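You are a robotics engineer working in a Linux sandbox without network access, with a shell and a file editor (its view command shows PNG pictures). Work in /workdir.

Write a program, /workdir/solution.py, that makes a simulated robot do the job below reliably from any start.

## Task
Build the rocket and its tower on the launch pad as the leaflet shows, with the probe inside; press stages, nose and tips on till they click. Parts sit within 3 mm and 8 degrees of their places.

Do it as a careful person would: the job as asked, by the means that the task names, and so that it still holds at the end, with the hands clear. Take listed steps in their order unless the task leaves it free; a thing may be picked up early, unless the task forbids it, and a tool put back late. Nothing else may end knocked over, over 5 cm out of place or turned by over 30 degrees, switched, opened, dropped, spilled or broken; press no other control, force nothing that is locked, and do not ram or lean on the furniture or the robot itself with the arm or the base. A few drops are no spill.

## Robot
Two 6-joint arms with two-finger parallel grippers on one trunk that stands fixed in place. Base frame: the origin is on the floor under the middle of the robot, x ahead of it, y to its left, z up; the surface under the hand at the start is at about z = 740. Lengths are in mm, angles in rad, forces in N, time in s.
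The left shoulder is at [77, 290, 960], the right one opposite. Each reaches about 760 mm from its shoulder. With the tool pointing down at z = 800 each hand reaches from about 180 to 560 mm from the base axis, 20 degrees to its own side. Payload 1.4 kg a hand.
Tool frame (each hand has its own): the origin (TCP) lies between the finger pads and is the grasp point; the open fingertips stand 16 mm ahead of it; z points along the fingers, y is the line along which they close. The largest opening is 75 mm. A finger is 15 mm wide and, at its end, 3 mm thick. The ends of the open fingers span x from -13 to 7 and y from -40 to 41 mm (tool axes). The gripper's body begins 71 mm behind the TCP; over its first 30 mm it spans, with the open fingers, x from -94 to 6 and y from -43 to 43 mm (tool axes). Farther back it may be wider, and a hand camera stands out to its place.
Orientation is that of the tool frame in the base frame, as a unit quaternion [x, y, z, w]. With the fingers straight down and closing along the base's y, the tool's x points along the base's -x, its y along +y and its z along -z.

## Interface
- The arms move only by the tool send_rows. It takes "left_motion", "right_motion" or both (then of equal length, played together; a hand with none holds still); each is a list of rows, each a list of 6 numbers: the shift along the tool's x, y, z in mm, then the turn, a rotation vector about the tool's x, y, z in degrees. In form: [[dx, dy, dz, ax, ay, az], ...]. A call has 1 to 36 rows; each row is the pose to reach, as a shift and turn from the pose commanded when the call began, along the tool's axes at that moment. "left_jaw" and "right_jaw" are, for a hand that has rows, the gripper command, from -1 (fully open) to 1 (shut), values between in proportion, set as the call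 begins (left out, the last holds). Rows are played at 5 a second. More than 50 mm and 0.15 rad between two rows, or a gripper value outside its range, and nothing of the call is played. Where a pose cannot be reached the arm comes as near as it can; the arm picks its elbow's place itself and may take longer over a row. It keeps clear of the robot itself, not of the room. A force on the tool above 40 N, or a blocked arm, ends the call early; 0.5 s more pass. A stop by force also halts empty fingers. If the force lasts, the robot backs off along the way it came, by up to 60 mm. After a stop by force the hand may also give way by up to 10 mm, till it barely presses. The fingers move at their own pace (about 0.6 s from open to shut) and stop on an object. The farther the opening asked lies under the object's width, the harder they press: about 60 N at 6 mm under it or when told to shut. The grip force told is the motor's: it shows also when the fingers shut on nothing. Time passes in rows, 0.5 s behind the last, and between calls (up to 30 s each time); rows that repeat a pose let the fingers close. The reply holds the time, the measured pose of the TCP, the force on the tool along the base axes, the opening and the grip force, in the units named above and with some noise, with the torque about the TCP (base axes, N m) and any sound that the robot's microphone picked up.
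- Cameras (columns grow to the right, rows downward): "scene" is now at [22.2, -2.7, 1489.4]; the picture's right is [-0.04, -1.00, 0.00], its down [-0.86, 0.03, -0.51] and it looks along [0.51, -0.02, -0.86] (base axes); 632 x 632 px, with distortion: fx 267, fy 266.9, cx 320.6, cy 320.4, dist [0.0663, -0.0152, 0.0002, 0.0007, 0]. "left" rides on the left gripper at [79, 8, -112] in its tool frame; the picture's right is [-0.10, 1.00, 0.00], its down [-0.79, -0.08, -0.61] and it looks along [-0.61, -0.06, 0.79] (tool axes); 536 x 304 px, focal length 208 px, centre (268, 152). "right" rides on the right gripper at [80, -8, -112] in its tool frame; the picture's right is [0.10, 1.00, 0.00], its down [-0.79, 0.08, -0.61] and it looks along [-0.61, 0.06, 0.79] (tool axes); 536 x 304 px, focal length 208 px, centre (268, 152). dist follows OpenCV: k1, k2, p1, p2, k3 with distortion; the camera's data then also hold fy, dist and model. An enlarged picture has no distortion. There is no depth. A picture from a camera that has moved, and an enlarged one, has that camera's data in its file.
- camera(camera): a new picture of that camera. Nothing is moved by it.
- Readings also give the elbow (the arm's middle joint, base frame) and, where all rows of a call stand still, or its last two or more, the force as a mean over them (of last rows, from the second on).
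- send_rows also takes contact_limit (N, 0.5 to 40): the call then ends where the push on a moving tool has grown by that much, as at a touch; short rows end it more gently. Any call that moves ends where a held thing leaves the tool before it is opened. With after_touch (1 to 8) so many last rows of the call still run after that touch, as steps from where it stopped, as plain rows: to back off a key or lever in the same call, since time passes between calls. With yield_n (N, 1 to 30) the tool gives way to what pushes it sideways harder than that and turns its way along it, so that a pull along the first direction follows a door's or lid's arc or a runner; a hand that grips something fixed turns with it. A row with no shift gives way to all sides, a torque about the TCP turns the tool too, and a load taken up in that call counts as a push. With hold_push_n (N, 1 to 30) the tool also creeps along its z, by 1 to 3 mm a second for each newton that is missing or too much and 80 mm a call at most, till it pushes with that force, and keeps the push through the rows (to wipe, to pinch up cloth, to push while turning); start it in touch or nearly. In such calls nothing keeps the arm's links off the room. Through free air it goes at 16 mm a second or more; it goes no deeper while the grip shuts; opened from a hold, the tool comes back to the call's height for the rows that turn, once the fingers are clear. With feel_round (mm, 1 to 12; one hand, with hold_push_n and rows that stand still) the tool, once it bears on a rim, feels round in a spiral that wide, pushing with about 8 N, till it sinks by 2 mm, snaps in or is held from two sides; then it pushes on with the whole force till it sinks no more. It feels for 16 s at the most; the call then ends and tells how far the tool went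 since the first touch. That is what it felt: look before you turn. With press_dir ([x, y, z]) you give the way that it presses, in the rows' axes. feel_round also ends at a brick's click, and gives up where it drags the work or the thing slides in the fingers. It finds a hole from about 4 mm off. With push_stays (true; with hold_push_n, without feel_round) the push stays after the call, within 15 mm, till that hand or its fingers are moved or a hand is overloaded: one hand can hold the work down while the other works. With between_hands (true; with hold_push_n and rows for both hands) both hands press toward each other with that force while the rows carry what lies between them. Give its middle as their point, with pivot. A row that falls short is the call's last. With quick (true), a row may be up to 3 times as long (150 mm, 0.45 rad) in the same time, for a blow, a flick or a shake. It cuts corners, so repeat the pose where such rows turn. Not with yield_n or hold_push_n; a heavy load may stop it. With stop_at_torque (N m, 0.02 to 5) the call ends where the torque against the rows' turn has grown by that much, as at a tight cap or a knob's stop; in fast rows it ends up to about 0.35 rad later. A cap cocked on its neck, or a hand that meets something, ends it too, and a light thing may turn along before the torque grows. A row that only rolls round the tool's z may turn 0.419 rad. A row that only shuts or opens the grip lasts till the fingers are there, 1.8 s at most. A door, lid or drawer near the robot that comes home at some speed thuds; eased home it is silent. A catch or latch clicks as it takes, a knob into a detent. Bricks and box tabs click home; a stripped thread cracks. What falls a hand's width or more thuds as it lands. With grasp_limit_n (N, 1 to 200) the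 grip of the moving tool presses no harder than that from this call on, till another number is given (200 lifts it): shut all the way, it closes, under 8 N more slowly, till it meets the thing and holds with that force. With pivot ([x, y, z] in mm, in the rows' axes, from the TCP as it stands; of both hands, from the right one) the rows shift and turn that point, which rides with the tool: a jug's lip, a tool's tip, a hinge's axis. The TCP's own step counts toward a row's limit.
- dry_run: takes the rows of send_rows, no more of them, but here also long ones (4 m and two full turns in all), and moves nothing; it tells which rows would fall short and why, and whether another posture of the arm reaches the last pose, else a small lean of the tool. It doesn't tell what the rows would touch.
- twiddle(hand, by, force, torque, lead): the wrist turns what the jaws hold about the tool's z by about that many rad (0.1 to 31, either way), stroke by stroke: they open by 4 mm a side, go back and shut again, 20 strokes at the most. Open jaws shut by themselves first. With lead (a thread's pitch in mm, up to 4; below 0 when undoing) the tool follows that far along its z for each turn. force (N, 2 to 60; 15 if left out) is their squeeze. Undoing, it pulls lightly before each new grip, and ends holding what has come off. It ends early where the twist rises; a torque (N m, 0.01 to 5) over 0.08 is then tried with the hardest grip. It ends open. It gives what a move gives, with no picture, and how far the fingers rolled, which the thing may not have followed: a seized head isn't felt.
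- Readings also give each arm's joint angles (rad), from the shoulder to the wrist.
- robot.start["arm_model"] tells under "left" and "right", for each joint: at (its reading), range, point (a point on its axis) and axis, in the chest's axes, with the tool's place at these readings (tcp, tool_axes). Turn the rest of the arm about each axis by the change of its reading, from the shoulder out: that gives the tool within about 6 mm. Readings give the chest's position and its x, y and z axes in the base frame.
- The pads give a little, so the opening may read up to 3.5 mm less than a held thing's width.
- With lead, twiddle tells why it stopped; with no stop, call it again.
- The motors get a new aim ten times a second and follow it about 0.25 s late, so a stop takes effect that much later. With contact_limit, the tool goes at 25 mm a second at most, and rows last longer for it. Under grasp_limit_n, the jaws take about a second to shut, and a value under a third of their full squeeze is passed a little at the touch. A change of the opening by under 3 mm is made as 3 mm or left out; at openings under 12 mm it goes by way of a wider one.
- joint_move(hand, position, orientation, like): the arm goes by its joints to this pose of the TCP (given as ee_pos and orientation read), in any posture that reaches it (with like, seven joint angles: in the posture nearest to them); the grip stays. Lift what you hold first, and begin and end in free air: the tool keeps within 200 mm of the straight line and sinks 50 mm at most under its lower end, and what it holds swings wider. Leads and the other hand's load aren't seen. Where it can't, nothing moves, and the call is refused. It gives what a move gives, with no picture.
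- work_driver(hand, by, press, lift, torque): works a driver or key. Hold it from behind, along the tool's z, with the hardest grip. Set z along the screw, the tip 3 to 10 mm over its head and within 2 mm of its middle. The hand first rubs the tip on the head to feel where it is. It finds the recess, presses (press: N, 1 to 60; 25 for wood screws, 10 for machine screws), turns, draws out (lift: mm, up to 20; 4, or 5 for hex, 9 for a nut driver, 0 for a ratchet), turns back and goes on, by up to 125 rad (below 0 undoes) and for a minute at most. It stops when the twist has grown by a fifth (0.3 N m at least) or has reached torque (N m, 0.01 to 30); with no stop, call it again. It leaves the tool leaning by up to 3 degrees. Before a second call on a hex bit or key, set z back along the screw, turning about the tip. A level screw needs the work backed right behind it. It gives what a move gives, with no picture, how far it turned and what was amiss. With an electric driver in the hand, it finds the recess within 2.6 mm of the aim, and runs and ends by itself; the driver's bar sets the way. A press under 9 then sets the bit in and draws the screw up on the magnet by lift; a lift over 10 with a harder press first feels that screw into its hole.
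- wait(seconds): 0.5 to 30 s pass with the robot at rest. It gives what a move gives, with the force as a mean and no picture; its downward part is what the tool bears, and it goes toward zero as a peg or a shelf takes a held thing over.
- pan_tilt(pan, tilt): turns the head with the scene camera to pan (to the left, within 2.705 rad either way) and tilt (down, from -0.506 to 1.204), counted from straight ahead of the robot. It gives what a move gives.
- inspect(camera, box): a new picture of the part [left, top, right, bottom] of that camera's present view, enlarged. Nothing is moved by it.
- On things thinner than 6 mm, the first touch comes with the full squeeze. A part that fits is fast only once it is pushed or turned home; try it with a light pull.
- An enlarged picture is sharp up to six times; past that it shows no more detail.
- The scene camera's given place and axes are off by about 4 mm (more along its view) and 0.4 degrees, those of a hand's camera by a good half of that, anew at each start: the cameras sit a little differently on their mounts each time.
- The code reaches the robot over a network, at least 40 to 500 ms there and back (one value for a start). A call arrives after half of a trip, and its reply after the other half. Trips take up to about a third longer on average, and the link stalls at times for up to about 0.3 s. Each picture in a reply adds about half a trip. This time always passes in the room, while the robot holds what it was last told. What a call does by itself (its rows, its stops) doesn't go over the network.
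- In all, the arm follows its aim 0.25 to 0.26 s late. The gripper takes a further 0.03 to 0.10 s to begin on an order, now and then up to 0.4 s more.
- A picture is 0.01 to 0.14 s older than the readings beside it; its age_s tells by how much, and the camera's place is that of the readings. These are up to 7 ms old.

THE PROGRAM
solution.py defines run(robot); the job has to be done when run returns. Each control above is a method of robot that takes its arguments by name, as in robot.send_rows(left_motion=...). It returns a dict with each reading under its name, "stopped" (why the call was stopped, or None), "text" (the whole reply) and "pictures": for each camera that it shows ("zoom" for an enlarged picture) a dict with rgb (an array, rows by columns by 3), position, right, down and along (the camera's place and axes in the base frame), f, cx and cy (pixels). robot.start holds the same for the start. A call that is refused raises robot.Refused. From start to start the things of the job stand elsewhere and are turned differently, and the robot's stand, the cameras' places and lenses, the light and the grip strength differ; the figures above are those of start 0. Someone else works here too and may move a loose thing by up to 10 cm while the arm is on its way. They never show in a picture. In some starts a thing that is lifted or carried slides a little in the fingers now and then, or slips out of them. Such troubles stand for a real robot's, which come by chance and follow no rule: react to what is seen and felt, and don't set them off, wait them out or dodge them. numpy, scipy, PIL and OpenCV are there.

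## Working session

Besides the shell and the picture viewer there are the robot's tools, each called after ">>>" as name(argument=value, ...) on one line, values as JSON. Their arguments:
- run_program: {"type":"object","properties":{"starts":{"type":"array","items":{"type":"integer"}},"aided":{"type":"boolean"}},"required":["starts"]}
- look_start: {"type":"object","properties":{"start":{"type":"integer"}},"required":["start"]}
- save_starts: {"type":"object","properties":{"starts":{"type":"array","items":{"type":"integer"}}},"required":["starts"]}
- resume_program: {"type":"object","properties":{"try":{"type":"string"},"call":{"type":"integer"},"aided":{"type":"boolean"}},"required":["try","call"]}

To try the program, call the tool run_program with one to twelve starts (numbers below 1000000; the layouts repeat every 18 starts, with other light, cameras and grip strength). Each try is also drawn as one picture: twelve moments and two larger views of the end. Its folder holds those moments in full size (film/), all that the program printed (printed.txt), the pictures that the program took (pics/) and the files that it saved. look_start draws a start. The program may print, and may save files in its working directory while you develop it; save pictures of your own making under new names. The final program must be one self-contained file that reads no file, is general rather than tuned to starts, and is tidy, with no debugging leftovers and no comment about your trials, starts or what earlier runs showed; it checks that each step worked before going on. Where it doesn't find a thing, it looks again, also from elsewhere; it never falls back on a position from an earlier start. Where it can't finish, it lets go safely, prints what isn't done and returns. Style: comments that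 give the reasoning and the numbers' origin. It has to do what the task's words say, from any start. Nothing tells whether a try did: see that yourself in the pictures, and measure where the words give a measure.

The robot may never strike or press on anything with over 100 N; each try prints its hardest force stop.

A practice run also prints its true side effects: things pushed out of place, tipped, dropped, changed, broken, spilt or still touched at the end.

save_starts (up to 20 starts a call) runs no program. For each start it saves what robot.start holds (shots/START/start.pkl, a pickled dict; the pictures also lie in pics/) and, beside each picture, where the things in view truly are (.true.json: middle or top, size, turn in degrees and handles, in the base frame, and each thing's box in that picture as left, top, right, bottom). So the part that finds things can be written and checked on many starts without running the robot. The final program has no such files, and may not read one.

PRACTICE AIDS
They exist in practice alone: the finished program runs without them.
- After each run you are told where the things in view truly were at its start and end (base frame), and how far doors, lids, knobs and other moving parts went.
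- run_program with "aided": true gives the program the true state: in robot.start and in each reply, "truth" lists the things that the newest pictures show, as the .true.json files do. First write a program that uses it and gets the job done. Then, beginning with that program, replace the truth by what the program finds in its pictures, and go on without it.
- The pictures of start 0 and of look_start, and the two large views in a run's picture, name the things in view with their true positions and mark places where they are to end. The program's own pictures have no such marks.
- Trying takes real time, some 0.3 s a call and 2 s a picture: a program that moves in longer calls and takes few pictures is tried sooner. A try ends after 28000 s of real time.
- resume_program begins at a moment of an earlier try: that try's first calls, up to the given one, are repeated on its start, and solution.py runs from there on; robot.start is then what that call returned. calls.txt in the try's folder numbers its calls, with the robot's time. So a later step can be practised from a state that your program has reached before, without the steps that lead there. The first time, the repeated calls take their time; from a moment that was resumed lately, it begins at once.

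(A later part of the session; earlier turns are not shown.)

```bash
cd /workdir && cat src/p8b*.py; cat hooks.py body.py
```

```text
# ---------------------------------------------------------------------------
# The scene: all bodies, the cameras that measure them, and the arms' ways between them
# ---------------------------------------------------------------------------

SHAPE_ERROR = spread(0.15, 0.1)             # how well the shapes above match the real parts
UNPLACED = spread((0, 0, 20), (30, 30, 0))  # all that is known is that it rests on the table
SLID = spread((2, 8, 2), (4, 0.5, 4))       # how a part may slide between the pads, along the tool's axes
IN_RACK = spread((1.0, 0.3, 1.0), (1.5, 0.4, 0.2))


class Scene:
    def __init__(self, robot):
        self.robot, self.belief, self.rng = robot, Belief(), np.random.default_rng(0)
        self.arms = [Arm(robot, self.belief, name) for name in ('left', 'right')]
        self.head = None
        self.pad, rack = Body(self.belief, PAD), Body(self.belief, RACK)
        self.stock = ([self.pad, rack] + [Body(self.belief, FIN, rack, slot, IN_RACK) for slot in RACK_SLOTS]
                      + [Body(self.belief, kind) for kind, _, _ in STEPS if kind is not FIN])
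        self.clutter, self.spots = np.zeros((0, 7)), None

    def bodies(self):
        """Those whose places are known."""
        return [body for body in self.stock if not any(b.lost for b in body.line())]

    def room(self, without=None):
        return np.vstack([b.kind.room(b.world()) for b in self.bodies() if b is not without] + [self.clutter])

    def outline(self, body):
        return apply(body.world(), body.kind.shape.corners)

    # -- measuring --

    def things(self, arm):
        return [(b.kind.shape, b.world()) for b in self.bodies()] + (arm.own_shapes(arm.world()) if arm else [])

    def fit(self, body, picture, camera, looser=0):
        """Fits one body in a picture from the frame `camera`. Also gives what that measures in the filter."""
        pivot = body.world()
        A = adjoint(inverse(pivot)) @ (body.jacobian() - camera.jacobian())
        return Fit(picture, camera.world() @ picture.turn, self.things(camera.parent), [self.bodies().index(body)],
                   pivot, A @ self.belief.P @ A.T + looser, self.rng), A

    def measure(self, body, picture, camera):
        """True if the body's edges are met about where they are expected."""
        fit, A = self.fit(body, picture, camera)
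        if isinstance(body.parent, Arm) and fit.share < 0.9:
            slid = adjoint(inverse(body.T) @ shift(*PINCH)) * SLID
            wider, _ = self.fit(body, picture, camera, slid @ slid.T)
            if wider.share > max(fit.share + 0.12, 0.5):
                DEV.log('    slid', fit.share, wider.share, wider.twist / spread(1, 1))  # dev
                body.loosen(SLID, inverse(body.T) @ shift(*PINCH))
                fit = wider
        body.last = (fit.count, fit.share, fit.surprise if fit.count else 0)  # dev
        if fit.share > 0.45 and fit.surprise < 5:
            self.belief.update(A, *fit.measurement(SHAPE_ERROR))
            body.doubts = 0
            return True
        body.doubts += fit.count > 30 and fit.share < 0.3
        return False

    def orient(self, picture, arm, bodies, floor):
        """Fits some bodies as a whole: that tells the camera's error more surely than any one of them.
        `floor` allows for the errors of their own poses. True if enough of them was met."""
        camera = arm.camera.world()
        A = adjoint(inverse(camera)) @ (self.pad.jacobian() - arm.camera.jacobian())
        fit = Fit(picture, camera, self.things(arm), [self.bodies().index(body) for body in bodies], camera,
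                  A @ self.belief.P @ A.T, self.rng)
        DEV.log('      pic orient', fit.count, fit.share, fit.twist / spread(1, 1))  # dev
        if fit.share > 0.3:
            self.belief.update(A, *fit.measurement(floor))
        return fit.share > 0.3

    def observe(self, picture, camera, bodies=None):
        """Measures some bodies or all, one in the hand last. Gives those that were met."""
        bodies = sorted(bodies or self.bodies(), key=lambda body: isinstance(body.parent, Arm))
        seen = [body for body in bodies if self.measure(body, picture, camera)]
        DEV.observed(self, picture, camera, bodies)  # dev
        return seen

    def picture(self, arm, points):
        """A picture from the hand, enlarged on some points by up to four times."""
        view = arm.view
        pixels = np.clip(view.pixels(apply(inverse(arm.camera.world()), points)), 0, view.size)
        middle = (pixels.min(0) + pixels.max(0)) / 2
        half = view.size * np.clip(((np.ptp(pixels, axis=0) + 24) / view.size).max(), 0.25, 1) / 2
        middle = np.clip(middle, half, view.size - half)
        return arm.picture([int(round(v)) for v in (*(middle - half), *(middle + half))])

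    def look_round(self, arm):
        picture = arm.picture()
        self.orient(picture, arm, [body for body in self.bodies() if body is not arm.held], spread(0.2, 1.0))
        return self.observe(picture, arm.camera)

    def look_at(self, arm, body):
        """True if an enlarged picture from the hand shows the body."""
        return body in self.observe(self.picture(arm, self.outline(body)), arm.camera, body.line()[::-1])

    def viewpoints(self, body):
        """Free poses of the hands over a body, as (arm, joints), those that show most of its edges first."""
        centre, room, found = self.middle(body)[:3, 3], self.room(), []
        index = self.bodies().index(body)
        for arm, heading, lean, ahead, up in itertools.product(self.arms, (-50, -15, 15, 50), (0, 20, 40),
                                                               (-40, 20, 70), (70, 140)):
            toward = np.arctan2(*(centre - arm.base[:3, 3])[1::-1]) + heading * DEG
            T = shift(*centre) @ rot(2, toward) @ shift(ahead, 0, up) @ rot(1, -lean * DEG) @ TOOL_DOWN
            q = arm.joints_for(T)
            if (np.isfinite(posture_cost(q)) and frame_air(arm, q[None]) > 10
                    and clearances(*hand_balls(T[None], FULL_OPENING), room).min() > 20):
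                edges = Edges(arm.view, T @ arm.camera.T, self.things(None) + arm.own_shapes(T), [index], 0)
                found.append((arm.view.inside(edges.pixel, 15).sum() / (100 + up), arm, q))
        return [(arm, q) for merit, arm, q in sorted(found, key=lambda option: -option[0]) if merit > 0.08]

    def look_for(self, body):
        """True if a body shows from one of the three best viewpoints that are well apart."""
        views = self.viewpoints(body)
        for _ in range(3):
            if views:
                arm, q = views[0]
                self.travel(arm, q)
                self.look_round(arm)
                if self.look_at(arm, body):
                    return True
                views = [view for view in views if view[0] is not arm or np.abs(view[1] - q).max() > 0.5]
        return False

    def calibrate(self, arm):
        """The hand's camera is degrees off at first: three views of the table show by how much."""
        pad = self.pad.world()[:3, 3]
        toward = np.arctan2(*(pad - arm.base[:3, 3])[1::-1])
        for heading, lean in ((0, 25), (35, 15), (-35, 30)):
            T = (shift(min(pad[0], 510), pad[1], TABLE_Z + 215) @ rot(2, toward + heading * DEG) @ shift(-120, 0, 0)
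                 @ rot(1, -lean * DEG) @ TOOL_DOWN)
            q = arm.joints_for(T)
            if np.isfinite(q).all():
                self.travel(arm, np.clip(q, Q_MIN, Q_MAX))
                picture = arm.picture()
                if self.orient(picture, arm, self.bodies(), spread(0.3, 2.0)):
                    self.observe(picture, arm.camera)

    # -- finding --

    def as_kind(self, body):
        """A body with all that stands on it."""
        things = [(b.kind.shape, inverse(body.world()) @ b.world()) for b in self.stock if body in b.line()]
        return body.kind if len(things) == 1 else Assembly(things)

    def relocate(self, plan, camera, wanted):
        """Seeks some bodies anywhere in a plan. Those that it does not show stay as they were."""
        survey = Survey(plan, self.rng)
        wanted = [body for body in wanted if not any(b in wanted for b in body.line()[1:])]
        for body in self.bodies():
            if not any(b in wanted for b in body.line()):
                survey.strike_out(body.kind.shape, body.world())
        kinds = [self.as_kind(body) for body in wanted]
        found = survey.find(kinds)
        placed = []
        while found:
            # Like bodies go to the nearest of the places found.
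            _, i, j = min((np.linalg.norm((body.world() - T)[:3, 3]), i, j) for i, body in enumerate(wanted)
                          for j, (kind, T) in enumerate(found) if kinds[i] is kind and body not in placed)
            body, T = wanted[i], found.pop(j)[1]
            DEV.log('  found', body.kind.name, T[:3, 3], round(T[2, 2], 2), 'was', body.world()[:3, 3] if not body.lost else '-')  # dev
            self.rest(body, T, 0.6 * ON_TABLE)
            body.lost, body.built, body.doubts = False, body is self.pad, 0
            placed.append(body)
        for body in placed:
            # It was found relative to the camera, and so shares the camera's error.
            self.unsettle(body, UNPLACED)
            A = adjoint(inverse(self.middle(body)))[2:5] @ (body.jacobian() - camera.jacobian())
            self.belief.update(A, np.diag((0.4 * ON_TABLE[2:5]) ** -2), np.zeros(3))
            self.measure(body, plan, camera)
        return survey

    def rest(self, body, T, sigma):
        """Puts a body on the table. One that lies may do so at a somewhat other slope than its kind's."""
        if T[2, 2] < 0.99:
            sigma = np.maximum(sigma, spread((2.5, 2.5, 0), (0, 0, 0.7)))
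        body.put(None, T, np.zeros(6))
        self.unsettle(body, sigma)

    def unsettle(self, body, sigma):
        """Allows that a body has moved; `sigma` holds along the base's axes, about the body's middle."""
        body.loosen(sigma, inverse(body.world()) @ self.middle(body))

    def middle(self, body):
        return shift(*apply(body.world(), body.kind.shape.centre))

    def unsure(self):
        return [body for body in self.stock
                if body.lost or (body.doubts > 1 and not body.built and not isinstance(body.parent, Arm))]

    def survey(self):
        """Takes the whole table in from the head, with the arms out of the way."""
        for arm in self.arms:
            self.park(arm)
        if self.head is None:
            self.robot.pan_tilt(pan=0.0, tilt=0.95)
            self.view = Picture(self.robot.camera(camera='scene')['pictures']['scene'])
            self.head = Frame(self.belief, None, self.view.given, spread(0.4, 4.0))
        view, side = self.view, 0.5 * self.view.f
        corners = view.pixels(apply(inverse(view.given), [(x, y, TABLE_Z) for x in PLAN_X for y in PLAN_Y]))
        low, high = np.clip(corners.min(0), 0, view.size), np.clip(corners.max(0), 0, view.size) - side
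        lefts, tops = (np.linspace(a, b, int((b - a) / (0.95 * side)) + 2) for a, b in zip(low, high))
        tiles = [Picture(self.robot.inspect(camera='scene', box=[int(v) for v in (u, v, u + side, v + side)])
                         ['pictures']['zoom']) for v in tops for u in lefts]
        plan = table_plan(tiles, self.head.world())
        DEV.plan(plan, tiles)  # dev
        loose = [body for body in self.bodies() if not body.built and not isinstance(body.parent, Arm)]
        for body in loose:
            if not self.measure(body, plan, self.head):
                body.doubts = 2
        survey = self.relocate(plan, self.head, self.unsure())
        if self.spots is None:
            self.clutter, self.spots = survey.clutter(), survey.spots()
        DEV.observed(self, plan, self.head, self.bodies())  # dev

    def glance(self, arm):
        """Seeks what is in doubt in one picture from the hand."""
        picture = arm.picture()
        self.observe(picture, arm.camera)
        if self.unsure():
            self.relocate(table_plan([picture], arm.camera.world()), arm.camera, self.unsure())

    def search(self):
        """The head does not see behind the rocket or close under itself: the hands look there."""
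        for x, y, lean in ((270, 130, -20), (400, 130, 15), (400, 350, 10), (480, 150, 35)):
            for arm in self.arms:
                if any(body.lost for body in self.stock):
                    T = shift(x, y * arm.side, TABLE_Z + 230) @ rot(2, -20 * DEG * arm.side) @ rot(1, -lean * DEG)
                    self.travel(arm, arm.joints_above(shift(0, 0, -60) @ T @ TOOL_DOWN, 60))
                    self.glance(arm)

    # -- moving --

    def load(self, arm):
        """Balls in the tool frame that cover what the hand holds."""
        if arm.held is None:
            return np.zeros((0, 4))
        corners = arm.held.kind.shape.corners
        corners = corners[::len(corners) // 60 + 1]
        return np.c_[apply(arm.held.T, corners), np.full(len(corners), 2.0)]

    def park(self, arm):
        if np.abs(arm.q - arm.park).max() > 0.1:
            arm.follow(*travel_path(arm, arm.park, self.room(arm.held), self.load(arm)))

    def travel(self, arm, q, **options):
        for other in self.arms:
            if other is not arm:
                self.park(other)
        arm.follow(*travel_path(arm, q, self.room(arm.held), self.load(arm)), **options)


import pickle,time,os,traceback
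from PIL import Image
class Dev:
    n=0;t0=time.time();f=None;save=True;plans=0;last=None
    def log(s,*a):
        if s.f is None: s.f=open('log.txt','w');np.set_printoptions(precision=2,suppress=True,linewidth=190)
        print(*[round(float(x),2) if isinstance(x,(float,np.floating)) else x for x in a],file=s.f,flush=True)
    def clock(s): return round(time.time()-s.t0)
    def reply(s,arm,r):
        if arm.name+'_contact_force' in r: s.last=r
        for l in r['text'].split('\n'):
            if l.startswith(('heard','stopped')): s.log('    !!',l)
    def force(s,arm): return s.last[arm.name+'_contact_force']
    def plan(s,plan,tiles):
        s.plans+=1
        if s.plans==1: pickle.dump([dict(rgb=t.rgb.astype('u1'),f=t.f,cx=t.centre[0]+.5,cy=t.centre[1]+.5,position=t.given[:3,3],right=t.given[:3,0],down=t.given[:3,1],along=t.given[:3,2]) for t in tiles],open('tiles.pkl','wb'))
    def observed(s,job,pic,camera,bodies):
        s.n+=1
        s.log('      pic',s.n,' '.join('%s:%d/%.2f/%.1f'%(b.kind.name[:4]+b.kind.name[-1],*b.last) for b in bodies if getattr(b,'last',(0,))[0]))
        truth=getattr(job.robot,'truth',None)
        if truth:
            for b in bodies[-1:]:
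                if getattr(b,'last',(0,))[0] and len(bodies)<25:
                    c=apply(b.world(),b.kind.shape.centre)
                    t=min(truth,key=lambda t:np.linalg.norm(c-t['centre']))
                    if np.linalg.norm(c-t['centre'])<15: s.log('      pic err',b.kind.name,c-t['centre'],'tilt',np.degrees(np.arccos(min(b.world()[2,2],1))),t['tilt'])
        if not s.save: return
        th=job.things(camera.parent);E=Edges(pic,camera.world()@pic.turn,th,range(len(th)))
        im=pic.rgb.clip(0,255).astype('u1').copy()
        if len(E.pixel):
            off,st=E.match(2.5)
            for p,o,t in zip(E.pixel,off,st): cv2.circle(im,tuple(np.round(p*4).astype(int).tolist()),2,(0,255,0) if t>.2 and abs(o)<1.3 else (255,0,255),-1,cv2.LINE_AA,2)
        cv2.putText(im,str(s.n),(4,16),0,.5,(0,255,255))
        os.makedirs('ov',exist_ok=True);Image.fromarray(im).save('ov/%03d.jpg'%s.n,quality=88)
DEV=Dev()
class Spy:
    """Wraps the robot; keeps a trace of all calls and logs unusual reply lines."""
    STD=('clock','left_','right_','chest','head pan','left joints allow','right joints allow','heard','stopped','stops so far')
    def __init__(s,robot):
        s._r=robot;s.start=robot.start;s.Refused=robot.Refused;s.n=0;s.f=open('trace.pkl','wb');s.truth=None
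    def __getattr__(s,name):
        fn=getattr(s._r,name)
        def call(**k):
            r=fn(**k);s.n+=1
            if 'truth' in r: s.truth=r['truth']
            odd=[l for l in r['text'].split('\n') if l.strip() and not l.startswith(s.STD)]
            if name not in('camera','inspect'):
                for l in odd: DEV.log('    ##',s.n,name,l[:260])
            pickle.dump((s.n,name,k,{a:b for a,b in r.items() if a!='pictures'},DEV.extra),s.f);s.f.flush();DEV.extra=None
            DEV.calls=s.n
            return r
        return call
DEV.extra=None;DEV.calls=0
def run(robot):
    job=Job(Spy(robot))
    try:
        job.build();job.finish()
    except Exception:
        DEV.log(traceback.format_exc());raise
    DEV.log('end',DEV.clock())
```

```bash
cd /workdir && cat src/p9*.py
```

```text
# ---------------------------------------------------------------------------
# Fitting a part into its seat
# ---------------------------------------------------------------------------

IN_HAND = spread((0.7, 1.5, 0.7), 1.0)          # just after the grip, along the tool's axes
IN_SEAT = spread((0.5, 0.5, 1.0), (0.25, 0.25, 0.4))    # the seats have about 0.3 mm of play
JOLTED = spread(2.0, (1.0, 1.0, 3.0))
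HOME = 1.5      # mm over its place up to which a part counts as seated: half of what the task allows


class Fitting:
    """Brings the part in a hand to `place` in the frame of `host`, or to `short` mm over it."""

    def __init__(self, scene, arm, host, place, short):
        self.scene, self.arm, self.host, self.place, self.short = scene, arm, host, place, short
        self.body, self.kind = arm.held, arm.held.kind
        self.foot = np.array([3.0 if self.kind is FIN else 0, 0, 0])    # the middle of what enters the seat
        self.clicks = arm.clicks

    def seat(self):
        return self.host.world() @ self.place

    def tool_at(self, height):
        return self.seat() @ shift(0, 0, height) @ inverse(self.body.T)

    def offset(self):
        return apply(inverse(self.seat()) @ self.body.world(), self.foot) - self.foot

    def level(self):
        return self.offset()[2]

    def entered(self):
        """A tip grips its stud from 2 mm down, and gets no farther till it is pressed."""
        return (self.level() < self.kind.depth - (1 if self.kind.clicks else 2.5)
                and np.linalg.norm(self.offset()[:2]) < 3.5)

    def look(self):
        """Measures the part and the seat in one picture: what is wrong with the arm then drops out."""
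        scene, arm = self.scene, self.arm
        scene.check_hold(arm)
        below = apply(self.seat(), self.kind.shape.corners - [0, 0, 25])
        picture = scene.picture(arm, np.vstack([scene.outline(self.body), below[below[:, 2] > TABLE_Z]]))
        built = [body for body in scene.bodies() if body.built]
        scene.orient(picture, arm, built, spread(0.1, 0.4))
        self.body.loosen(0.1 * IN_HAND, inverse(self.body.T) @ shift(*PINCH))
        return self.body in scene.observe(picture, arm.camera, built + [self.body])

    def note(self, what):  # dev
        DEV.log('   ', what, self.offset(), twist_of(inverse(self.seat()) @ self.body.world())[:3] / DEG, 'F', DEV.force(self.arm))  # dev

    def approach(self):
        for body in self.host.line()[:-1]:
            body.loosen(0.4 * IN_SEAT)
        self.host.doubts = 0
        self.scene.travel(self.arm, self.arm.joints_above(self.tool_at(self.kind.depth + 4), 18))
        self.scene.look_round(self.arm)
        if not self.look():
            self.arm.sound = False
            raise Setback(f'the {self.kind.name} does not show in the hand')
        if self.host.doubts > 1:
            raise Setback(f'the {self.host.kind.name} is not as it was left')

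    def align(self, aside):
        """Hovers 5 mm over the seat, such that the shoulder alone can lower the part onto it, `aside` of its
        middle: one joint moves far more truly than six. Gives the shoulder's turn for that."""
        arm, depth = self.arm, self.kind.depth
        arm.line_to(shift(*aside) @ self.tool_at(depth + 6), 8.0)
        looked = False
        for k in range(18):
            miss, J = arm.miss(shift(*aside) @ self.tool_at(depth), apply(self.body.T, self.foot))
            gap, drop = -miss[5], J[:, 1] / -J[5, 1]
            # The chamfers take in about 1 mm; what the joints cannot do at once is asked for less and less.
            allowed = spread((1.0, 1.0, 30 if self.kind.round else 1.2), 0.45) * (1 + 0.08 * k)
            weigh = (np.eye(6) + np.outer(drop, np.eye(6)[5])) / allowed[:, None]
            weigh[5, 5] = 1 / 4
            DEV.log('    hover', ((miss - gap * drop) / spread(1, 1))[:5], gap, looked)  # dev
            if gap < 1.5:
                arm.follow([arm.q + np.eye(6)[1] * (5 - gap) / J[5, 1]], 4.0)
                looked = False
            elif k > 0 and not arm.nudge(miss - 5 * drop, J, weigh):
                looked = False
            elif looked and k > 0:
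                break
            else:
                self.look()
                looked = True
        if np.linalg.norm((miss - gap * drop)[3:]) > 4:
            raise Setback(f'the {self.kind.name} does not come over its seat')
        return (max(gap, 0) + 3) / -J[5, 1]

    def push(self, q, force):
        return self.arm.push(q, -force * self.seat()[:3, 2], apply(self.body.T, self.foot))

    def joints_toward(self, height):
        """The joints for another level, with the part left where the seat has guided it sideways."""
        change = self.arm.joints_for(self.tool_at(height)) - self.arm.joints_for(self.tool_at(self.level()))
        return self.arm.q + np.nan_to_num(change)

    def slide(self, forces):
        """Pushes the part down 6 mm at a time, with the next force whenever it has stuck."""
        forces = list(forces)
        while forces and (level := self.level()) > self.short + 0.7:
            self.push(self.joints_toward(max(level - 6, self.short - 1)), forces[0])
            self.note('slide %d' % forces[0])  # dev
            if level - self.level() < 1.5:
                forces.pop(0)
        self.push(self.arm.q, 1.5)
        self.arm.loosen(0.15 * DEG)
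        self.look()
        self.note('slid')  # dev

    def enter(self):
        """The camera judges distance least well, so later tries begin a little farther or nearer."""
        away = unit((self.seat() - self.arm.camera.world())[:3, 3] * [1, 1, 0])
        for aside in (0, 1.0, -1.0):
            turn = self.align(aside * away)
            self.arm.follow([self.arm.q + np.eye(6)[1] * turn], 4.0, free=False)
            self.note('landed')  # dev
            self.slide((4, 6, 8, 11))
            if self.entered() or self.arm.clicks > self.clicks:
                return
            self.body.loosen(0.5 * IN_HAND, inverse(self.body.T) @ shift(*PINCH))
        self.arm.line_to(self.tool_at(self.kind.depth + 15))
        self.arm.sound = False
        raise Setback(f'the {self.kind.name} does not go in')

    def press(self):
        """Ever harder till the click, short of the 40 N at which the robot stops."""
        q = self.joints_toward(-1)
        for force in range(12, 38, 3):
            if self.arm.clicks > self.clicks or not self.push(q, force):
                break
            self.note('press %d' % force)  # dev
        self.push(self.arm.q, 1.5)
        self.arm.loosen(0.2 * DEG)
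        self.body.clicked |= self.arm.clicks > self.clicks

    def run(self):
        scene, arm, body = self.scene, self.arm, self.body
        if not self.entered():
            self.approach()
            self.enter()
        if self.kind.clicks:
            self.press()
        elif self.level() > self.short + HOME:
            self.slide((8, 12, 16))
        # What is let go short of its place may slide on.
        level = 0 if body.clicked else max(self.level(), 0)
        self.push(arm.q, 0)
        body.put(self.host, self.place @ shift(0, 0, level / 3), spread((1, 1, 2), (0.6, 0.6, 1.5 + level / 2)))
        scene.release(arm)
        self.note('left')  # dev


# ---------------------------------------------------------------------------
# The job
# ---------------------------------------------------------------------------

Route = collections.namedtuple('Route', 'cost body arm grip width sound target turn short')


class Job(Scene):
    MOVES_A_STEP = 16       # picks, put-downs and setbacks after which a step is given up

    def __init__(self, robot):
        super().__init__(robot)
        self.placed = [None] * len(STEPS)
        self.pad.built = True
        self.troubles, self.attempt = [], None
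        self.moves = collections.Counter()

    # -- the leaflet --

    def open_steps(self):
        return [step for step, body in enumerate(self.placed) if not (body and body.built)]

    def host(self, step):
        return self.pad if STEPS[step][1] is None else self.placed[STEPS[step][1]]

    def goal(self, step):
        host = self.host(step)
        return (host.world() if host else self.goal(STEPS[step][1])) @ STEPS[step][2]

    def loose(self):
        return [body for body in self.bodies() if not body.built and body.kind is not RACK]

    def room_at(self, step, body):
        """The room when a step has come: earlier parts are in the rocket then, and gone from the table."""
        earlier = [k for k in self.open_steps() if k < step]
        gone = {STEPS[k][0] for k in earlier} - {STEPS[step][0]}
        return np.vstack([b.kind.room(b.world()) for b in self.bodies() if b is not body and (b.built or b.kind not in gone)]
                         + [STEPS[k][0].room(self.goal(k)) for k in earlier] + [self.clutter])

    # -- choosing --

    def route(self, body, step, detours=True):
        """The next leg on the cheapest way of a body to its seat in a step."""
        kind, room, later = body.kind, self.room(body), self.room_at(step, body)
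        held = isinstance(body.parent, Arm)
        router = Router(self.arms, kind, self.troubles, body if held else None)
        start = router.hand(body.parent) if held else router.station(body.world(), room)
        target = end = router.seat(self.goal(step), later)
        now = step == self.open_steps()[0]
        cost = best_move(start, end)[0] if now else np.inf
        if detours and cost > 2 * MOVE_COST and np.isfinite(start.cost.min()):
            lying = [rest for rest in kind.rests[1:] if abs(rest[2, 2] - body.world()[2, 2]) < 0.09]
            stations = router.between(self.spots, np.vstack([room, later]), lying)
            if kind is TOWER_ARM and now:
                # On the tower but turned wrongly, it can be taken flatter than from the table.
                stations += [router.seat(end.T @ Q, room) for Q in QUARTERS[1:]]
            around, first = best_detour(start, end, stations)
            if around < cost:
                cost, target = around, first
        i, g = best_move(start, target)[1]
        grip = router.grips[g] if held else kind.alike[start.turn[i, g]] @ router.grips[g]
        return Route(cost, body, self.arms[i], grip, router.widths[g], router.sound[g], target,
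                     kind.alike[target.turn[i, g]], target.short[i, g])

    def last_step_for(self, body):
        return [step for step in self.open_steps() if STEPS[step][0] is body.kind][-1]

    def choose(self, step):
        """First comes any part that the growing rocket would put out of reach, then the part of this step."""
        for body in self.loose():
            if body.kind not in (FIN, STEPS[step][0]):
                later = self.last_step_for(body)
                if np.isinf(Router(self.arms, body.kind).station(body.world(), self.room_at(later, body)).cost.min()):
                    route = self.route(body, later)
                    if np.isfinite(route.cost):
                        return route
        options = [body for body in self.loose() if body.kind is STEPS[step][0]]
        # One that is in this seat already is finished first.
        options = [body for body in options if self.in_seat(body, step)] or options
        routes = [self.route(body, step, detours=False) for body in options]
        if min((route.cost for route in routes), default=0) > 2 * MOVE_COST:
            routes = [self.route(body, step) for body in options]
        return min(routes, key=lambda route: route.cost, default=None)

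    def in_seat(self, body, step, level=None):
        """Is it in this step's seat, and not over `level` mm short of home (or else: at all entered)?"""
        off = inverse(self.goal(step)) @ body.kind.nearest(body.world(), self.goal(step))
        return (np.linalg.norm(off[:2, 3]) < 3 and off[2, 3] < (level or body.kind.depth - 1)
                and np.linalg.norm(twist_of(off)[:3]) < 8 * DEG)

    def accept(self, step):
        """Ticks a step off if its part has been seen at home, having clicked where it should. One that
        will go no farther in try after try may be nearly the task's 3 mm short."""
        level = min(HOME + 0.15 * self.moves[step], 2.8)
        for body in self.loose():
            if (body.kind is STEPS[step][0] and body.parent is self.host(step) and not body.doubts
                    and body.clicked >= body.kind.clicks and self.in_seat(body, step, level)):
                body.relabel(inverse(body.T) @ body.kind.nearest(body.T, STEPS[step][2]))
                body.settle(STEPS[step][2], IN_SEAT * (1, 1, 10 if body.kind.round else 1, 1, 1, 1))
                body.built, self.placed[step] = True, body
                return True
        return False

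    # -- handling --

    def opening(self, tool, width, body):
        """As wide round a part as the neighbours allow, up to 13 mm a side."""
        room = self.room(body)
        gap = next((gap for gap in (13, 10, 7.5, 6) if np.isfinite(hand_cost(tool[None], width + 2 * gap + 2, room)[0])),
                   FINGER_GAP - 0.5)
        return min(width + 2 * gap, FULL_OPENING)

    def over(self, tool, body):
        """How far the tool has to rise for the fingertips to be over a body."""
        return self.outline(body)[:, 2].max() - apply(tool, PINCH)[2] + 10

    def check_hold(self, arm):
        """Shut on nothing, the fingers read about 0; the thinnest part, a fin, reads 3 mm."""
        body = arm.held
        if body and arm.opening < 1.5:
            self.rest(body, body.world(), ON_TABLE)
            body.lost, arm.held = True, None
            raise Setback(f'the {body.kind.name} is not in the hand')

    def pick(self, route, lift):
        arm, body, G = route.arm, route.body, route.grip
        tool = body.world() @ G
        self.travel(arm, arm.joints_above(tool, self.over(tool, body) + 15),
                    **arm.jaw(self.opening(tool, route.width, body)))
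        if body not in self.look_round(arm) and not self.look_at(arm, body):
            body.doubts = 2
            raise Setback(f'the {body.kind.name} is not where it was')
        arm.line_to(shift(0, 0, 1.5) @ body.world() @ G)
        if not self.look_at(arm, body):
            body.doubts = 2
            raise Setback(f'the {body.kind.name} is not between the fingers')
        axes = (body.world() @ G)[:3, :3].T
        weigh = np.zeros((7, 6))
        weigh[:3, :3], weigh[3:6, 3:], weigh[6, 5] = axes / (np.c_[2, 3, 2].T * DEG), axes / np.c_[3, 1.5, 3].T, 1 / 1.5
        for k in range(6):
            miss, J = arm.miss(body.world() @ G, PINCH)
            if arm.nudge(miss, J, weigh / (1 + 0.1 * k)):
                break
        arm.grip(0)
        DEV.log('  gripped', arm.opening, 'after', k, miss / spread(1, 1))  # dev
        if body.parent:
            self.unsettle(body.parent, 0.3 * ON_TABLE if body.kind is FIN else IN_SEAT)
        # The pads centre the part and square it up; its place and turn in their plane stay as they were.
        pinch = shift(*PINCH)
        off = twist_of(inverse(arm.world() @ pinch) @ body.world() @ G @ pinch) * [0, 1, 0, 1, 0, 1]
        body.put(arm, pinch @ small_pose(off) @ inverse(G @ pinch), IN_HAND, G @ pinch)
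        if not route.sound:
            body.loosen(spread((2, 2, 15 * (not body.kind.round)), 2), shift(*apply(G, PINCH)))
        arm.held, arm.sound = body, route.sound and abs(arm.opening + 1 - route.width) < 2.5
        self.check_hold(arm)
        if lift:
            arm.line_to(shift(0, 0, 25) @ arm.world(), 10.0)
            self.check_hold(arm)
            before = body.T  # dev
            arm.sound &= self.look_at(arm, body)
            DEV.log('  lifted', arm.sound, twist_of(inverse(before @ G @ pinch) @ body.T @ G @ pinch) / spread(1, 1), arm.opening)  # dev

    def release(self, arm):
        """Opens the hand, lifts it off the part and checks that the part has stayed."""
        body, arm.held = arm.held, None
        arm.grip(self.opening(arm.world(), arm.opening + 1, body))
        arm.line_to(shift(0, 0, self.over(arm.world(), body) + 12) @ arm.world(), 10.0)
        if not self.look_at(arm, body) and not self.look_for(body):
            body.doubts = 2
            raise Setback(f'the {body.kind.name} is not where it was let go')

    def put_down(self, arm, T):
        body = arm.held
        self.travel(arm, arm.joints_above(T @ inverse(body.T), 30))
        self.check_hold(arm)
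        self.look_round(arm)
        self.look_at(arm, body)
        arm.line_to(shift(0, 0, 7) @ T @ inverse(body.T), 10.0)
        # The joints' springs turn the 4 mm too many into a push of a newton or two.
        arm.line_to(shift(0, 0, -4) @ T @ inverse(body.T), 4.0, free=False)
        now = body.world()
        DEV.log('  put down', twist_of(inverse(T) @ now) / spread(1, 1), DEV.force(arm))  # dev
        arm.push(arm.q, np.zeros(3), PINCH)
        self.rest(body, shift(*(now - T)[:2, 3], 0) @ T, ON_TABLE)
        self.release(arm)

    def advance(self, step):
        """One move toward a step: a pick, a put-down or the fitting."""
        for body in self.bodies():
            if body.parent is None and body is not self.pad:
                self.unsettle(body, 0.12 * ON_TABLE)
        holder = next((arm for arm in self.arms if arm.held), None)
        if holder:
            self.check_hold(holder)
            body = holder.held
            route = self.route(body, step if body.kind is STEPS[step][0] else self.last_step_for(body))
        else:
            route = self.choose(step)
        if route is None or np.isinf(route.cost):
            raise Setback(f'no way is found to fit the {STEPS[step][0].name}')
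        arm, body = route.arm, route.body
        self.attempt = arm, (route.target.T @ route.turn if holder else body.world()) @ route.grip
        tool = self.attempt[1]  # dev
        DEV.log('== step', step, 'deliver' if holder else 'pick', body.kind.name, arm.name, 'cost', route.cost, 'lean', round(np.degrees(np.arctan2(-tool[2, 0], -tool[2, 2]))), 'at', tool[:3, 3].round(), 'seat' if route.target.seat else 'table', 'short', route.short, 't', DEV.clock(), 'call', DEV.calls)  # dev
        if not holder:
            self.pick(route, lift=not (route.target.seat and self.in_seat(body, step)))
        elif route.target.seat:
            body.relabel(inverse(route.turn))
            Fitting(self, arm, self.host(step), inverse(self.host(step).world()) @ route.target.T, route.short).run()
        else:
            self.put_down(arm, route.target.T @ route.turn)

    def recheck(self, body):
        """Looks again at a part that should be in a seat. If it is not home there, its step is open again."""
        body.loosen(JOLTED)
        body.built = False
        body.doubts = 0 if self.look_for(body) else 2
        if body in self.placed:
            self.accept(self.placed.index(body))

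    def recover(self, step):
        """Lifts the hands, and finds what is lost or in doubt: from the hand, from the head, from all round."""
        for arm in self.arms:
            if np.abs(arm.q - arm.park).max() > 0.1:
                arm.line_to(shift(0, 0, 50) @ arm.world(), 10.0)
                self.check_hold(arm)
                self.glance(arm)
        if self.unsure():
            self.survey()
            self.search()
        host = self.host(step)
        if host.doubts > 1 and host is not self.pad:
            self.recheck(host)
        for body in self.unsure():
            if body.kind is STEPS[step][0]:
                # It is nowhere on the table: it may have dropped into its seat.
                body.put(host, STEPS[step][2], JOLTED)
                body.lost = False
                self.recheck(body)
                body.lost = body.doubts > 0
                break

    def build(self):
        self.survey()
        if self.pad.lost:
            self.search()
        for arm in self.arms:
            self.calibrate(arm)
        shaken = bool(self.unsure())
        while (steps := self.open_steps()) and self.moves[step := steps[0]] < self.MOVES_A_STEP:
            try:
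                self.attempt = None
                if shaken:
                    shaken = False
                    self.recover(step)
                elif not self.accept(step):
                    self.moves[step] += 1
                    self.advance(step)
            except Setback as setback:
                DEV.log('!! SETBACK', setback)  # dev
                print('Setback:', setback)
                self.troubles += [self.attempt] if self.attempt else []
                self.moves[step] += self.attempt is None
                shaken = True

    def finish(self):
        for arm in self.arms:
            self.park(arm)
        undone = [STEPS[step][0].name for step in self.open_steps()]
        print('Not done: ' + ', '.join(undone) if undone else 'The rocket and its tower are built.')
```

```bash
cd /workdir && ls runs | tail -5 && ls runs/022* && cat tr.py && cat ed.py lib.py && grep -n "SETBACK\|== step" runs/022*2/log.txt | cut -c1-170 | tail -50
```

```text
021_start2
021_start3
022_start1
022_start2
022_start3
runs/022_start1:
calls.txt
film
film.png
log.txt
ov
pics
printed.txt
solution.py
tiles.pkl
trace.pkl

runs/022_start2:
calls.txt
film
film.png
log.txt
ov
pics
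printed.txt
solution.py
tiles.pkl
trace.pkl

runs/022_start3:
calls.txt
film
film.png
log.txt
ov
pics
printed.txt
solution.py
tiles.pkl
trace.pkl
import pickle,numpy as np
def trace(run):
    f=open(f'runs/{run}/trace.pkl','rb');out=[]
    while True:
        try: out.append(pickle.load(f))
        except Exception: return out
def joints(r,name):
    a=r[name+'_joint angles'];s=1 if name=='left' else -1
    return np.array([-s*a[0],a[1],a[3]-np.pi/2,a[4]-np.pi/2,s*(a[5]-np.pi/2),s*a[6]])
if __name__=='__main__':
    import sys
    np.set_printoptions(precision=2,suppress=True,linewidth=200,formatter={'float':lambda x:'%6.2f'%x})
    D=np.pi/180
    for n,name,k,r,e in trace(sys.argv[1]):
        if e and int(sys.argv[2])<=n<=int(sys.argv[3]):
            arm,q0,aim0,path=e;q=joints(r,arm)
            print(n,arm[0],len(path),'want',(path[-1]-q0)/D,'lead',(path[max(-2,-len(path))]-path[-1])/D,'err',(q-path[-1])/D)
def sub(path, old, new, count=1):
    s=open(path).read()
    assert s.count(old)>=1, (path, old)
    open(path,'w').write(s.replace(old,new,count))
def between(path, start, end, new):
    s=open(path).read()
    a=s.index(start);b=s.index(end,a) if end else len(s)
    open(path,'w').write(s[:a]+new+s[b:])
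import glob,pickle,time,os,sys
for _f in sorted(glob.glob('/workdir/src/p*.py'))+['/workdir/hooks.py']: exec(compile(open(_f).read(),_f,'exec'))
np.set_printoptions(precision=2,suppress=True,linewidth=170)
DEV.f=sys.stdout;DEV.save=False
48:== step 0 pick tail left cost 0.57 lean 30 at [410. 272. 786.] seat short 0 t 84 call 28
60:== step 0 deliver tail left cost 0.48 lean 29 at [552. -21. 799.] seat short 0 t 99 call 39
68:!! SETBACK the tail does not show in the hand
71:== step 0 deliver tail left cost 9.6 lean 28 at [526. 496. 786.] table short 0.0 t 109 call 44
81:== step 0 pick tail left cost 0.53 lean 38 at [526. 500. 785.] seat short 0 t 123 call 53
91:== step 0 deliver tail left cost 0.43 lean 38 at [553. -18. 799.] seat short 0 t 132 call 62
121:== step 1 pick fin right cost 3.96 lean 38 at [394.  11. 775.] seat short 12 t 163 call 83
133:== step 1 deliver fin right cost 2.84 lean 38 at [597. -23. 800.] seat short 12 t 175 call 92
182:== step 2 pick fin right cost 5.87 lean 45 at [389.  46. 774.] seat short 18 t 219 call 126
193:== step 2 deliver fin right cost 4.2 lean 45 at [557.  18. 800.] seat short 18 t 228 call 134
195:!! SETBACK the right arm did not get where it was sent
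198:== step 2 deliver fin right cost 7.05 lean 45 at [557.  18. 800.] seat short 18 t 238 call 139
284:== step 3 pick fin right cost 7.97 lean -15 at [398. -63. 778.] seat short 0 t 324 call 203
296:== step 3 deliver fin right cost 3.9 lean -15 at [556. -62. 805.] seat short 0 t 342 call 217
334:== step 4 pick fin right cost 7.47 lean 15 at [390. -28. 778.] table short 0.0 t 381 call 242
345:== step 4 deliver fin right cost 7.08 lean 15 at [ 415. -555.  772.] table short 0.0 t 393 call 251
356:== step 4 pick fin right cost 0.74 lean 30 at [ 401. -564.  770.] seat short 0 t 410 call 261
367:== step 4 deliver fin right cost 0.46 lean 28 at [505. -21. 801.] seat short 0 t 421 call 270
426:== step 5 pick booster right cost 1.08 lean 38 at [ 471. -360.  803.] seat short 0 t 484 call 311
437:== step 5 deliver booster right cost 0.99 lean 38 at [585.   6. 816.] seat short 0 t 494 call 320
468:== step 6 pick booster left cost 1.62 lean 45 at [ 433. -184.  803.] seat short 0 t 526 call 339
480:== step 6 deliver booster left cost 1.29 lean 46 at [586. -50. 816.] seat short 0 t 538 call 348
488:!! SETBACK the booster does not show in the hand
491:== step 6 deliver booster left cost 12.02 lean 46 at [522. 517. 803.] table short 0.0 t 546 call 353
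501:== step 6 pick booster right cost 2.01 lean 38 at [ 622. -159.  803.] seat short 0 t 559 call 362
512:== step 6 deliver booster right cost 1.83 lean 39 at [588. -62. 817.] seat short 0 t 572 call 373
557:== step 7 pick booster left cost 0.26 lean 30 at [528. 520. 804.] seat short 0 t 625 call 404
568:== step 7 deliver booster left cost 0.19 lean 31 at [522.  15. 817.] seat short 0 t 636 call 414
597:== step 8 pick booster right cost 0.69 lean 38 at [436. 181. 803.] seat short 0 t 668 call 431
608:== step 8 deliver booster right cost 0.22 lean 38 at [519. -58. 815.] seat short 0 t 683 call 441
641:== step 9 pick tip left cost 1.23 lean 38 at [ 383. -176.  761.] seat short 0 t 716 call 462
651:== step 9 deliver tip left cost 0.58 lean 38 at [586.  12. 839.] seat short 0 t 728 call 472
714:!! SETBACK the tip does not go in
729:== step 5 deliver tip left cost 10.61 lean 36 at [ 426. -137.  761.] table short 0.0 t 892 call 531
738:== step 5 pick booster right cost 1.88 lean 37 at [587.   8. 816.] seat short 0 t 916 call 541
744:!! SETBACK the booster is not where it was
750:!! SETBACK no way is found to fit the booster
751:!! SETBACK no way is found to fit the booster
752:!! SETBACK no way is found to fit the booster
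753:!! SETBACK no way is found to fit the booster
754:!! SETBACK no way is found to fit the booster
755:!! SETBACK no way is found to fit the booster
```

```bash
cd /workdir && sed -n 651,750p runs/022_start2/log.txt | cut -c1-210
```

```text
== step 9 deliver tip left cost 0.58 lean 38 at [586.  12. 839.] seat short 0 t 728 call 472
    travel 24 [ 53  93 133 151 137 108  81  57  43  39  38  30]
      pic orient 859 0.81 [ 0.15  0.12  0.02  0.85  0.06 -0.52]
      pic 128 padd:29/1.00/0.3 finn:40/0.88/0.4 finn:22/0.70/0.1 finn:41/0.85/0.3 finn:37/0.59/0.2 taill:216/0.72/0.3 boosr:104/0.86/0.3 boosr:22/0.79/0.2 boosr:129/0.88/0.2 boosr:97/0.91/0.1 tipp:22/1.00/0.1 t
      pic orient 1060 0.67 [-0.05 -0.01  0.02  0.11  0.26  0.01]
      pic 129 padd:32/1.00/0.5 finn:79/0.70/0.5 finn:34/0.52/0.3 finn:63/0.21/0.1 finn:49/0.13/0.1 taill:354/0.48/1.1 boosr:23/0.70/0.2 boosr:16/0.44/0.1 boosr:221/0.79/0.9 boosr:188/0.88/0.8 tipp:74/0.91/0.5
    hover [ 0.01 -0.57  0.12  2.54 -0.39] 3.47 False
      pic orient 848 0.66 [-0.03  0.02 -0.02  0.37  0.07  0.15]
      pic 130 padd:21/1.00/0.2 finn:15/0.30/0.2 finn:28/0.65/0.1 finn:54/0.24/0.2 finn:52/0.23/0.2 taill:290/0.65/0.9 boosr:32/0.88/0.5 boosr:185/0.76/0.4 boosr:167/0.90/0.5 tipp:73/0.88/0.2
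    hover [ 0.05 -0.5   0.13  2.92 -0.06] 3.6 True
    hover [-0.11 -0.34  0.03  2.52 -0.05] 3.82 False
    hover [-0.24 -0.25 -0.54  1.65 -1.68] 4.13 False
    hover [ 0.22  0.1  -0.83 -0.19 -0.07] 5.22 False
      pic orient 848 0.7 [ 0.02 -0.04  0.01  0.09 -0.   -0.02]
      pic 131 padd:22/1.00/0.2 finn:15/0.27/0.0 finn:28/0.63/0.3 finn:54/0.21/0.5 finn:50/0.39/0.2 taill:291/0.64/0.9 boosr:27/0.96/0.3 boosr:195/0.83/0.7 boosr:167/0.91/0.5 tipp:73/0.84/0.2
    hover [ 0.26  0.19 -0.87 -0.23 -0.2 ] 5.49 True
    landed [0.44 0.27 7.48] [-0.31 -0.18  0.94] F [-1.4, 0.0, 0.5]
    slide 4 [0.72 0.01 5.36] [-0.35 -0.26  0.93] F [0.4, -0.3, 4.7]
    slide 4 [ 0.37 -0.75  5.05] [-0.39 -0.28  0.84] F [0.0, 0.1, 3.4]
    slide 6 [ 3.21 -0.44  4.31] [-0.76 -0.76  0.96] F [0.0, -2.4, 7.0]
    slide 8 [ 2.92 -1.79  2.01] [-0.89 -1.01  0.84] F [-2.5, 1.5, 9.3]
    slide 8 [ 3.1  -1.49  2.1 ] [-0.89 -1.01  0.87] F [-2.1, 2.4, 9.6]
    slide 11 [ 3.25 -1.16  0.58] [-0.99 -0.97  0.87] F [-0.2, -0.5, 13.7]
      pic orient 710 0.55 [ 0.08 -0.07  0.01  0.11 -0.46 -0.07]
      pic 132 padd:13/0.85/0.1 finn:17/0.77/0.4 finn:45/0.27/0.3 finn:46/0.36/0.3 taill:238/0.58/1.0 boosr:35/0.92/0.3 boosr:161/0.29/0.2 boosr:158/0.81/0.1 tipp:68/0.81/0.2
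    slid [ 4.34 -1.73  4.24] [-1.02 -1.5   0.92] F [-3.9, 2.3, 3.3]
    hover [-0.21 -0.38 -0.22  0.12 -1.01] 4.56 False
      pic orient 859 0.6 [-0.01  0.06 -0.01  0.63  0.32 -0.03]
      pic 133 padd:22/0.95/0.2 finn:14/0.29/0.2 finn:30/0.70/0.3 finn:56/0.23/0.4 finn:51/0.32/0.2 taill:291/0.63/1.0 boosr:30/0.94/0.2 boosr:192/0.35/0.3 boosr:168/0.90/0.2 tipp:73/0.82/0.2
    hover [-0.08 -0.19 -0.15  0.37 -0.32] 4.19 True
    hover [-0.13 -0.16 -0.16  0.55 -0.29] 4.26 False
    hover [-0.04  0.   -0.17 -0.37 -0.08] 4.58 False
      pic orient 853 0.58 [ 0.04 -0.02  0.01  0.03 -0.04 -0.09]
      pic 134 padd:22/0.95/0.5 finn:14/0.33/0.2 finn:31/0.71/0.4 finn:56/0.22/0.5 finn:50/0.50/0.4 taill:290/0.62/0.9 boosr:28/0.96/0.1 boosr:194/0.32/0.1 boosr:168/0.90/0.3 tipp:73/0.79/0.2
    hover [ 0.05  0.12 -0.18 -0.3  -0.01] 4.52 True
    landed [ 0.63 -0.25  4.5 ] [0.05 0.17 0.16] F [2.8, -2.0, 0.2]
    slide 4 [ 1.91 -0.21  3.92] [-0.12 -0.06  0.23] F [2.4, -1.2, 5.2]
    slide 6 [ 2.48 -1.49  2.91] [-0.26 -0.29  0.17] F [-0.1, -0.2, 7.4]
    slide 8 [ 3.2  -1.24  2.38] [-0.45 -0.5   0.19] F [1.3, -0.9, 11.3]
    slide 11 [ 3.49 -1.66  0.9 ] [-0.52 -0.61  0.08] F [-1.0, -0.3, 13.6]
      pic orient 733 0.56 [ 0.06  0.02  0.02  0.77 -0.22 -0.04]
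      pic 135 padd:15/1.00/0.1 finn:18/0.72/0.3 finn:49/0.20/0.5 finn:51/0.41/0.2 taill:241/0.61/1.1 boosr:33/0.91/0.1 boosr:162/0.29/0.2 boosr:159/0.86/0.2 tipp:69/0.83/0.3
    slid [ 4.44 -1.74  4.28] [-0.64 -1.09  0.24] F [-6.0, 3.1, 2.0]
    hover [-0.12 -0.14  0.1  -1.58  0.13] 3.4 False
      pic orient 845 0.58 [ 0.02 -0.04 -0.01 -0.06  0.23 -0.21]
      pic 136 padd:21/1.00/0.0 finn:14/0.33/0.2 finn:31/0.69/0.4 finn:56/0.23/0.1 finn:51/0.49/0.4 taill:284/0.62/0.3 boosr:31/0.94/0.3 boosr:188/0.34/0.6 boosr:167/0.90/0.4 tipp:73/0.82/0.2
    hover [-0.01  0.09  0.12 -1.55  0.23] 3.05 True
    hover [-0.05 -0.66 -0.35  1.44 -0.19] 2.87 False
    hover [-0.34 -0.47  0.17  0.81 -0.58] 3.38 False
    hover [-0.14 -0.17  0.1  -0.43  0.48] 4.25 False
    hover [-0.19 -0.3   0.1   0.01 -0.07] 3.95 False
      pic orient 842 0.6 [ 0.   -0.03  0.01 -0.06  0.06 -0.06]
      pic 137 padd:21/1.00/0.0 finn:14/0.29/0.0 finn:31/0.69/0.3 finn:56/0.23/0.1 finn:50/0.46/0.4 taill:286/0.63/0.4 boosr:27/0.96/0.1 boosr:188/0.36/0.2 boosr:169/0.89/0.3 tipp:72/0.82/0.2
    hover [-0.08 -0.08  0.08 -0.24 -0.12] 3.7 True
    landed [-1.3  -0.08  7.19] [ 0.16  0.12 -0.12] F [0.6, -0.7, 0.0]
    slide 4 [ 0.2  -1.45  4.26] [-0.06 -0.35 -0.15] F [-0.5, 1.1, 3.6]
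    slide 4 [ 1.62 -0.54  4.12] [-0.22 -0.5  -0.01] F [2.0, -1.2, 6.6]
    slide 6 [ 1.57 -1.1   3.34] [-0.25 -0.66 -0.08] F [-0.5, 0.0, 7.4]
    slide 8 [ 2.24 -0.21  2.01] [-0.35 -0.68  0.03] F [0.9, -1.7, 12.2]
    slide 11 [ 2.07 -1.21  0.53] [-0.44 -0.79 -0.06] F [-1.3, 1.4, 12.3]
      pic orient 737 0.59 [ 0.06  0.04  0.01  0.72 -0.29 -0.01]
      pic 138 padd:16/1.00/0.1 finn:19/0.75/0.2 finn:49/0.24/0.4 finn:52/0.47/0.2 taill:243/0.62/0.9 boosr:34/0.85/0.1 boosr:157/0.34/0.2 boosr:159/0.88/0.2 tipp:72/0.83/0.2
    slid [ 3.44 -1.41  4.18] [-0.56 -1.31  0.02] F [-4.5, 3.2, 0.5]
!! SETBACK the tip does not go in
      pic 139 padd:13/0.85/0.3 finn:26/0.42/0.0 finn:33/0.54/0.3 taill:164/0.78/0.4 boosr:35/0.91/0.4 boosr:103/0.01/0.0 boosr:68/0.89/0.2 tipp:22/1.00/0.1 tower:46/0.85/0.6 towem:55/0.66/0.4 tipp:38/0.74/0.4
    travel 24 [ 94 110 102  94  88  81  76  71  67  64  51  32]
      pic orient 1002 0.76 [-0.03  0.02  0.08  0.5  -0.21 -0.26]
      pic 140 padd:72/0.94/0.3 rackk:208/0.97/0.5 finn:22/0.50/0.1 finn:20/0.75/0.0 finn:71/0.74/0.2 taill:174/0.87/0.2 boosr:62/0.79/0.2 boosr:168/0.86/0.6 boosr:125/0.37/1.4 tipp:17/0.94/0.2 tipp:14/1.00/0.0 
      pic 141 padd:77/0.94/0.3 boosr:234/0.23/1.4
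    travel 38 [ 32  52  66  75  82  90  97 106 114 123 133 142 151 159 167 157 118  78  40]
      pic orient 1069 0.72 [ 0.03 -0.03  0.04  0.35 -0.07  0.03]
      pic 142 padd:86/0.99/0.6 finn:31/0.77/0.3 finn:51/0.43/0.1 finn:62/0.60/0.3 taill:207/0.80/0.3 boosr:152/0.81/0.5 boosr:108/0.79/0.3 boosr:77/0.00/0.0 boosr:58/0.78/0.1 tipp:21/1.00/0.1 tower:115/0.77/0.6
      pic 143 padd:75/0.99/0.5 boosr:144/0.00/0.0
    travel 72 [113 125 117  93  72  62  65  73  88 108 132 158 174 174 174 174 174 174 174 174 174 174 174 174 174 174 174 174 174 174 174 174 174 174 174 157]
    travel 73 [158 174 174 174 174 174 174 174 174 174 174 174 174 174 174 174 174 174 174 174 174 174 174 174 174 174 174 174 170 142 115  89  68  54  47  35  30]
      pic orient 1189 0.73 [ 0.01  0.01 -0.02 -0.05  0.    0.  ]
      pic 144 padd:155/0.66/0.1 finn:24/0.81/0.2 finn:43/0.74/0.4 finn:28/0.57/0.0 taill:245/0.80/0.3 boosr:67/0.86/0.5 boosr:109/0.76/0.5 boosr:101/0.01/0.0 boosr:100/0.77/0.2 lowek:142/0.96/0.3 probe:39/0.90/
      pic 145 padd:156/0.50/0.7 boosr:184/0.00/0.0
== step 5 deliver tip left cost 10.61 lean 36 at [ 426. -137.  761.] table short 0.0 t 892 call 531
    travel 74 [ 29  34  47  54  67  89 115 142 170 174 174 174 174 174 174 174 174 174 174 174 174 174 174 174 174 174 174 174 174 174 174 174 174 174 174 174 157]
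    travel 79 [158 174 174 174 174 174 174 174 174 174 174 174 174 174 174 174 174 174 174 174 174 174 160 132 106  83  68  59  63  80  98  85  76  67  59  64  83 109  75  35]
      pic orient 464 0.7 [ 0.   -0.    0.02  0.02  0.05 -0.02]
      pic 146 padd:47/1.00/0.7 rackk:34/0.97/0.9 finn:15/0.53/0.1 taill:46/0.53/0.2 boosr:139/0.78/0.9 boosr:31/0.49/0.1 tipp:28/0.95/0.2 tipp:15/1.00/0.1 towem:105/0.61/0.2 tipp:39/0.92/0.1
    slid 0.38 0.78 [ 0.62  1.39 -0.03 -0.83  0.46  0.64]
      pic 147 tipp:73/0.78/0.4
  put down [-0.51 -0.81 -0.25  2.75 -2.08  0.71] [-1.6, 1.9, -0.3]
      pic 148 tipp:78/0.90/0.3
== step 5 pick booster right cost 1.88 lean 37 at [587.   8. 816.] seat short 0 t 916 call 541
    travel 79 [ 70  94  90  71  67  77  84  94 101  83  67  65  77  86  99 118 142 168 174 174 174 174 174 174 174 174 174 174 174 174 174 174 174 174 174 174 174 174 174 138]
    travel 71 [158 174 174 174 174 174 174 174 174 174 174 174 174 174 174 174 174 174 174 174 174 174 174 174 174 174 173 164 158 141 112  86  66  56  37  30]
      pic orient 951 0.75 [-0.06  0.03 -0.03  0.15  0.25  0.21]
      pic 149 padd:69/0.75/0.4 finn:14/0.57/0.2 finn:17/0.71/0.2 finn:47/0.72/0.1 finn:45/0.62/0.1 taill:167/0.67/0.5 boosr:95/0.70/0.4 boosr:99/0.04/0.1 boosr:95/0.92/0.4 lowek:142/0.97/0.2 probe:51/0.83/0.0 n
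      pic 150 padd:106/0.67/0.6 boosr:189/0.04/0.2
!! SETBACK the booster is not where it was
      pic 151 padd:89/0.74/0.5 boosr:102/0.01/0.0 lowek:139/0.90/0.3 probe:57/0.93/0.2 nosee:43/0.95/0.1 tower:178/0.85/0.3
    travel 66 [174 174 174 174 174 174 174 174 174 174 174 174 174 174 174 174 174 174 174 174 174 174 174 174 174 174 174 174 174 174 174 174 157]
  found booster [536.34  48.97 752.  ] -0.0 was [590.67  10.99 752.7 ]
      pic 152 padd:89/0.74/0.5 rackk:251/0.84/0.3 boosr:116/0.90/0.3 tipp:22/0.99/0.3 tipp:22/1.00/0.3 tipp:22/0.99/0.3 tipp:29/1.00/0.5 lowek:176/0.82/0.7 collr:67/0.98/0.7 uppek:137/0.93/0.4 probe:75/0.81/0.8
      pic err tower arm [-0.38 -1.66  0.55] tilt 0.0 0
!! SETBACK no way is found to fit the booster
```

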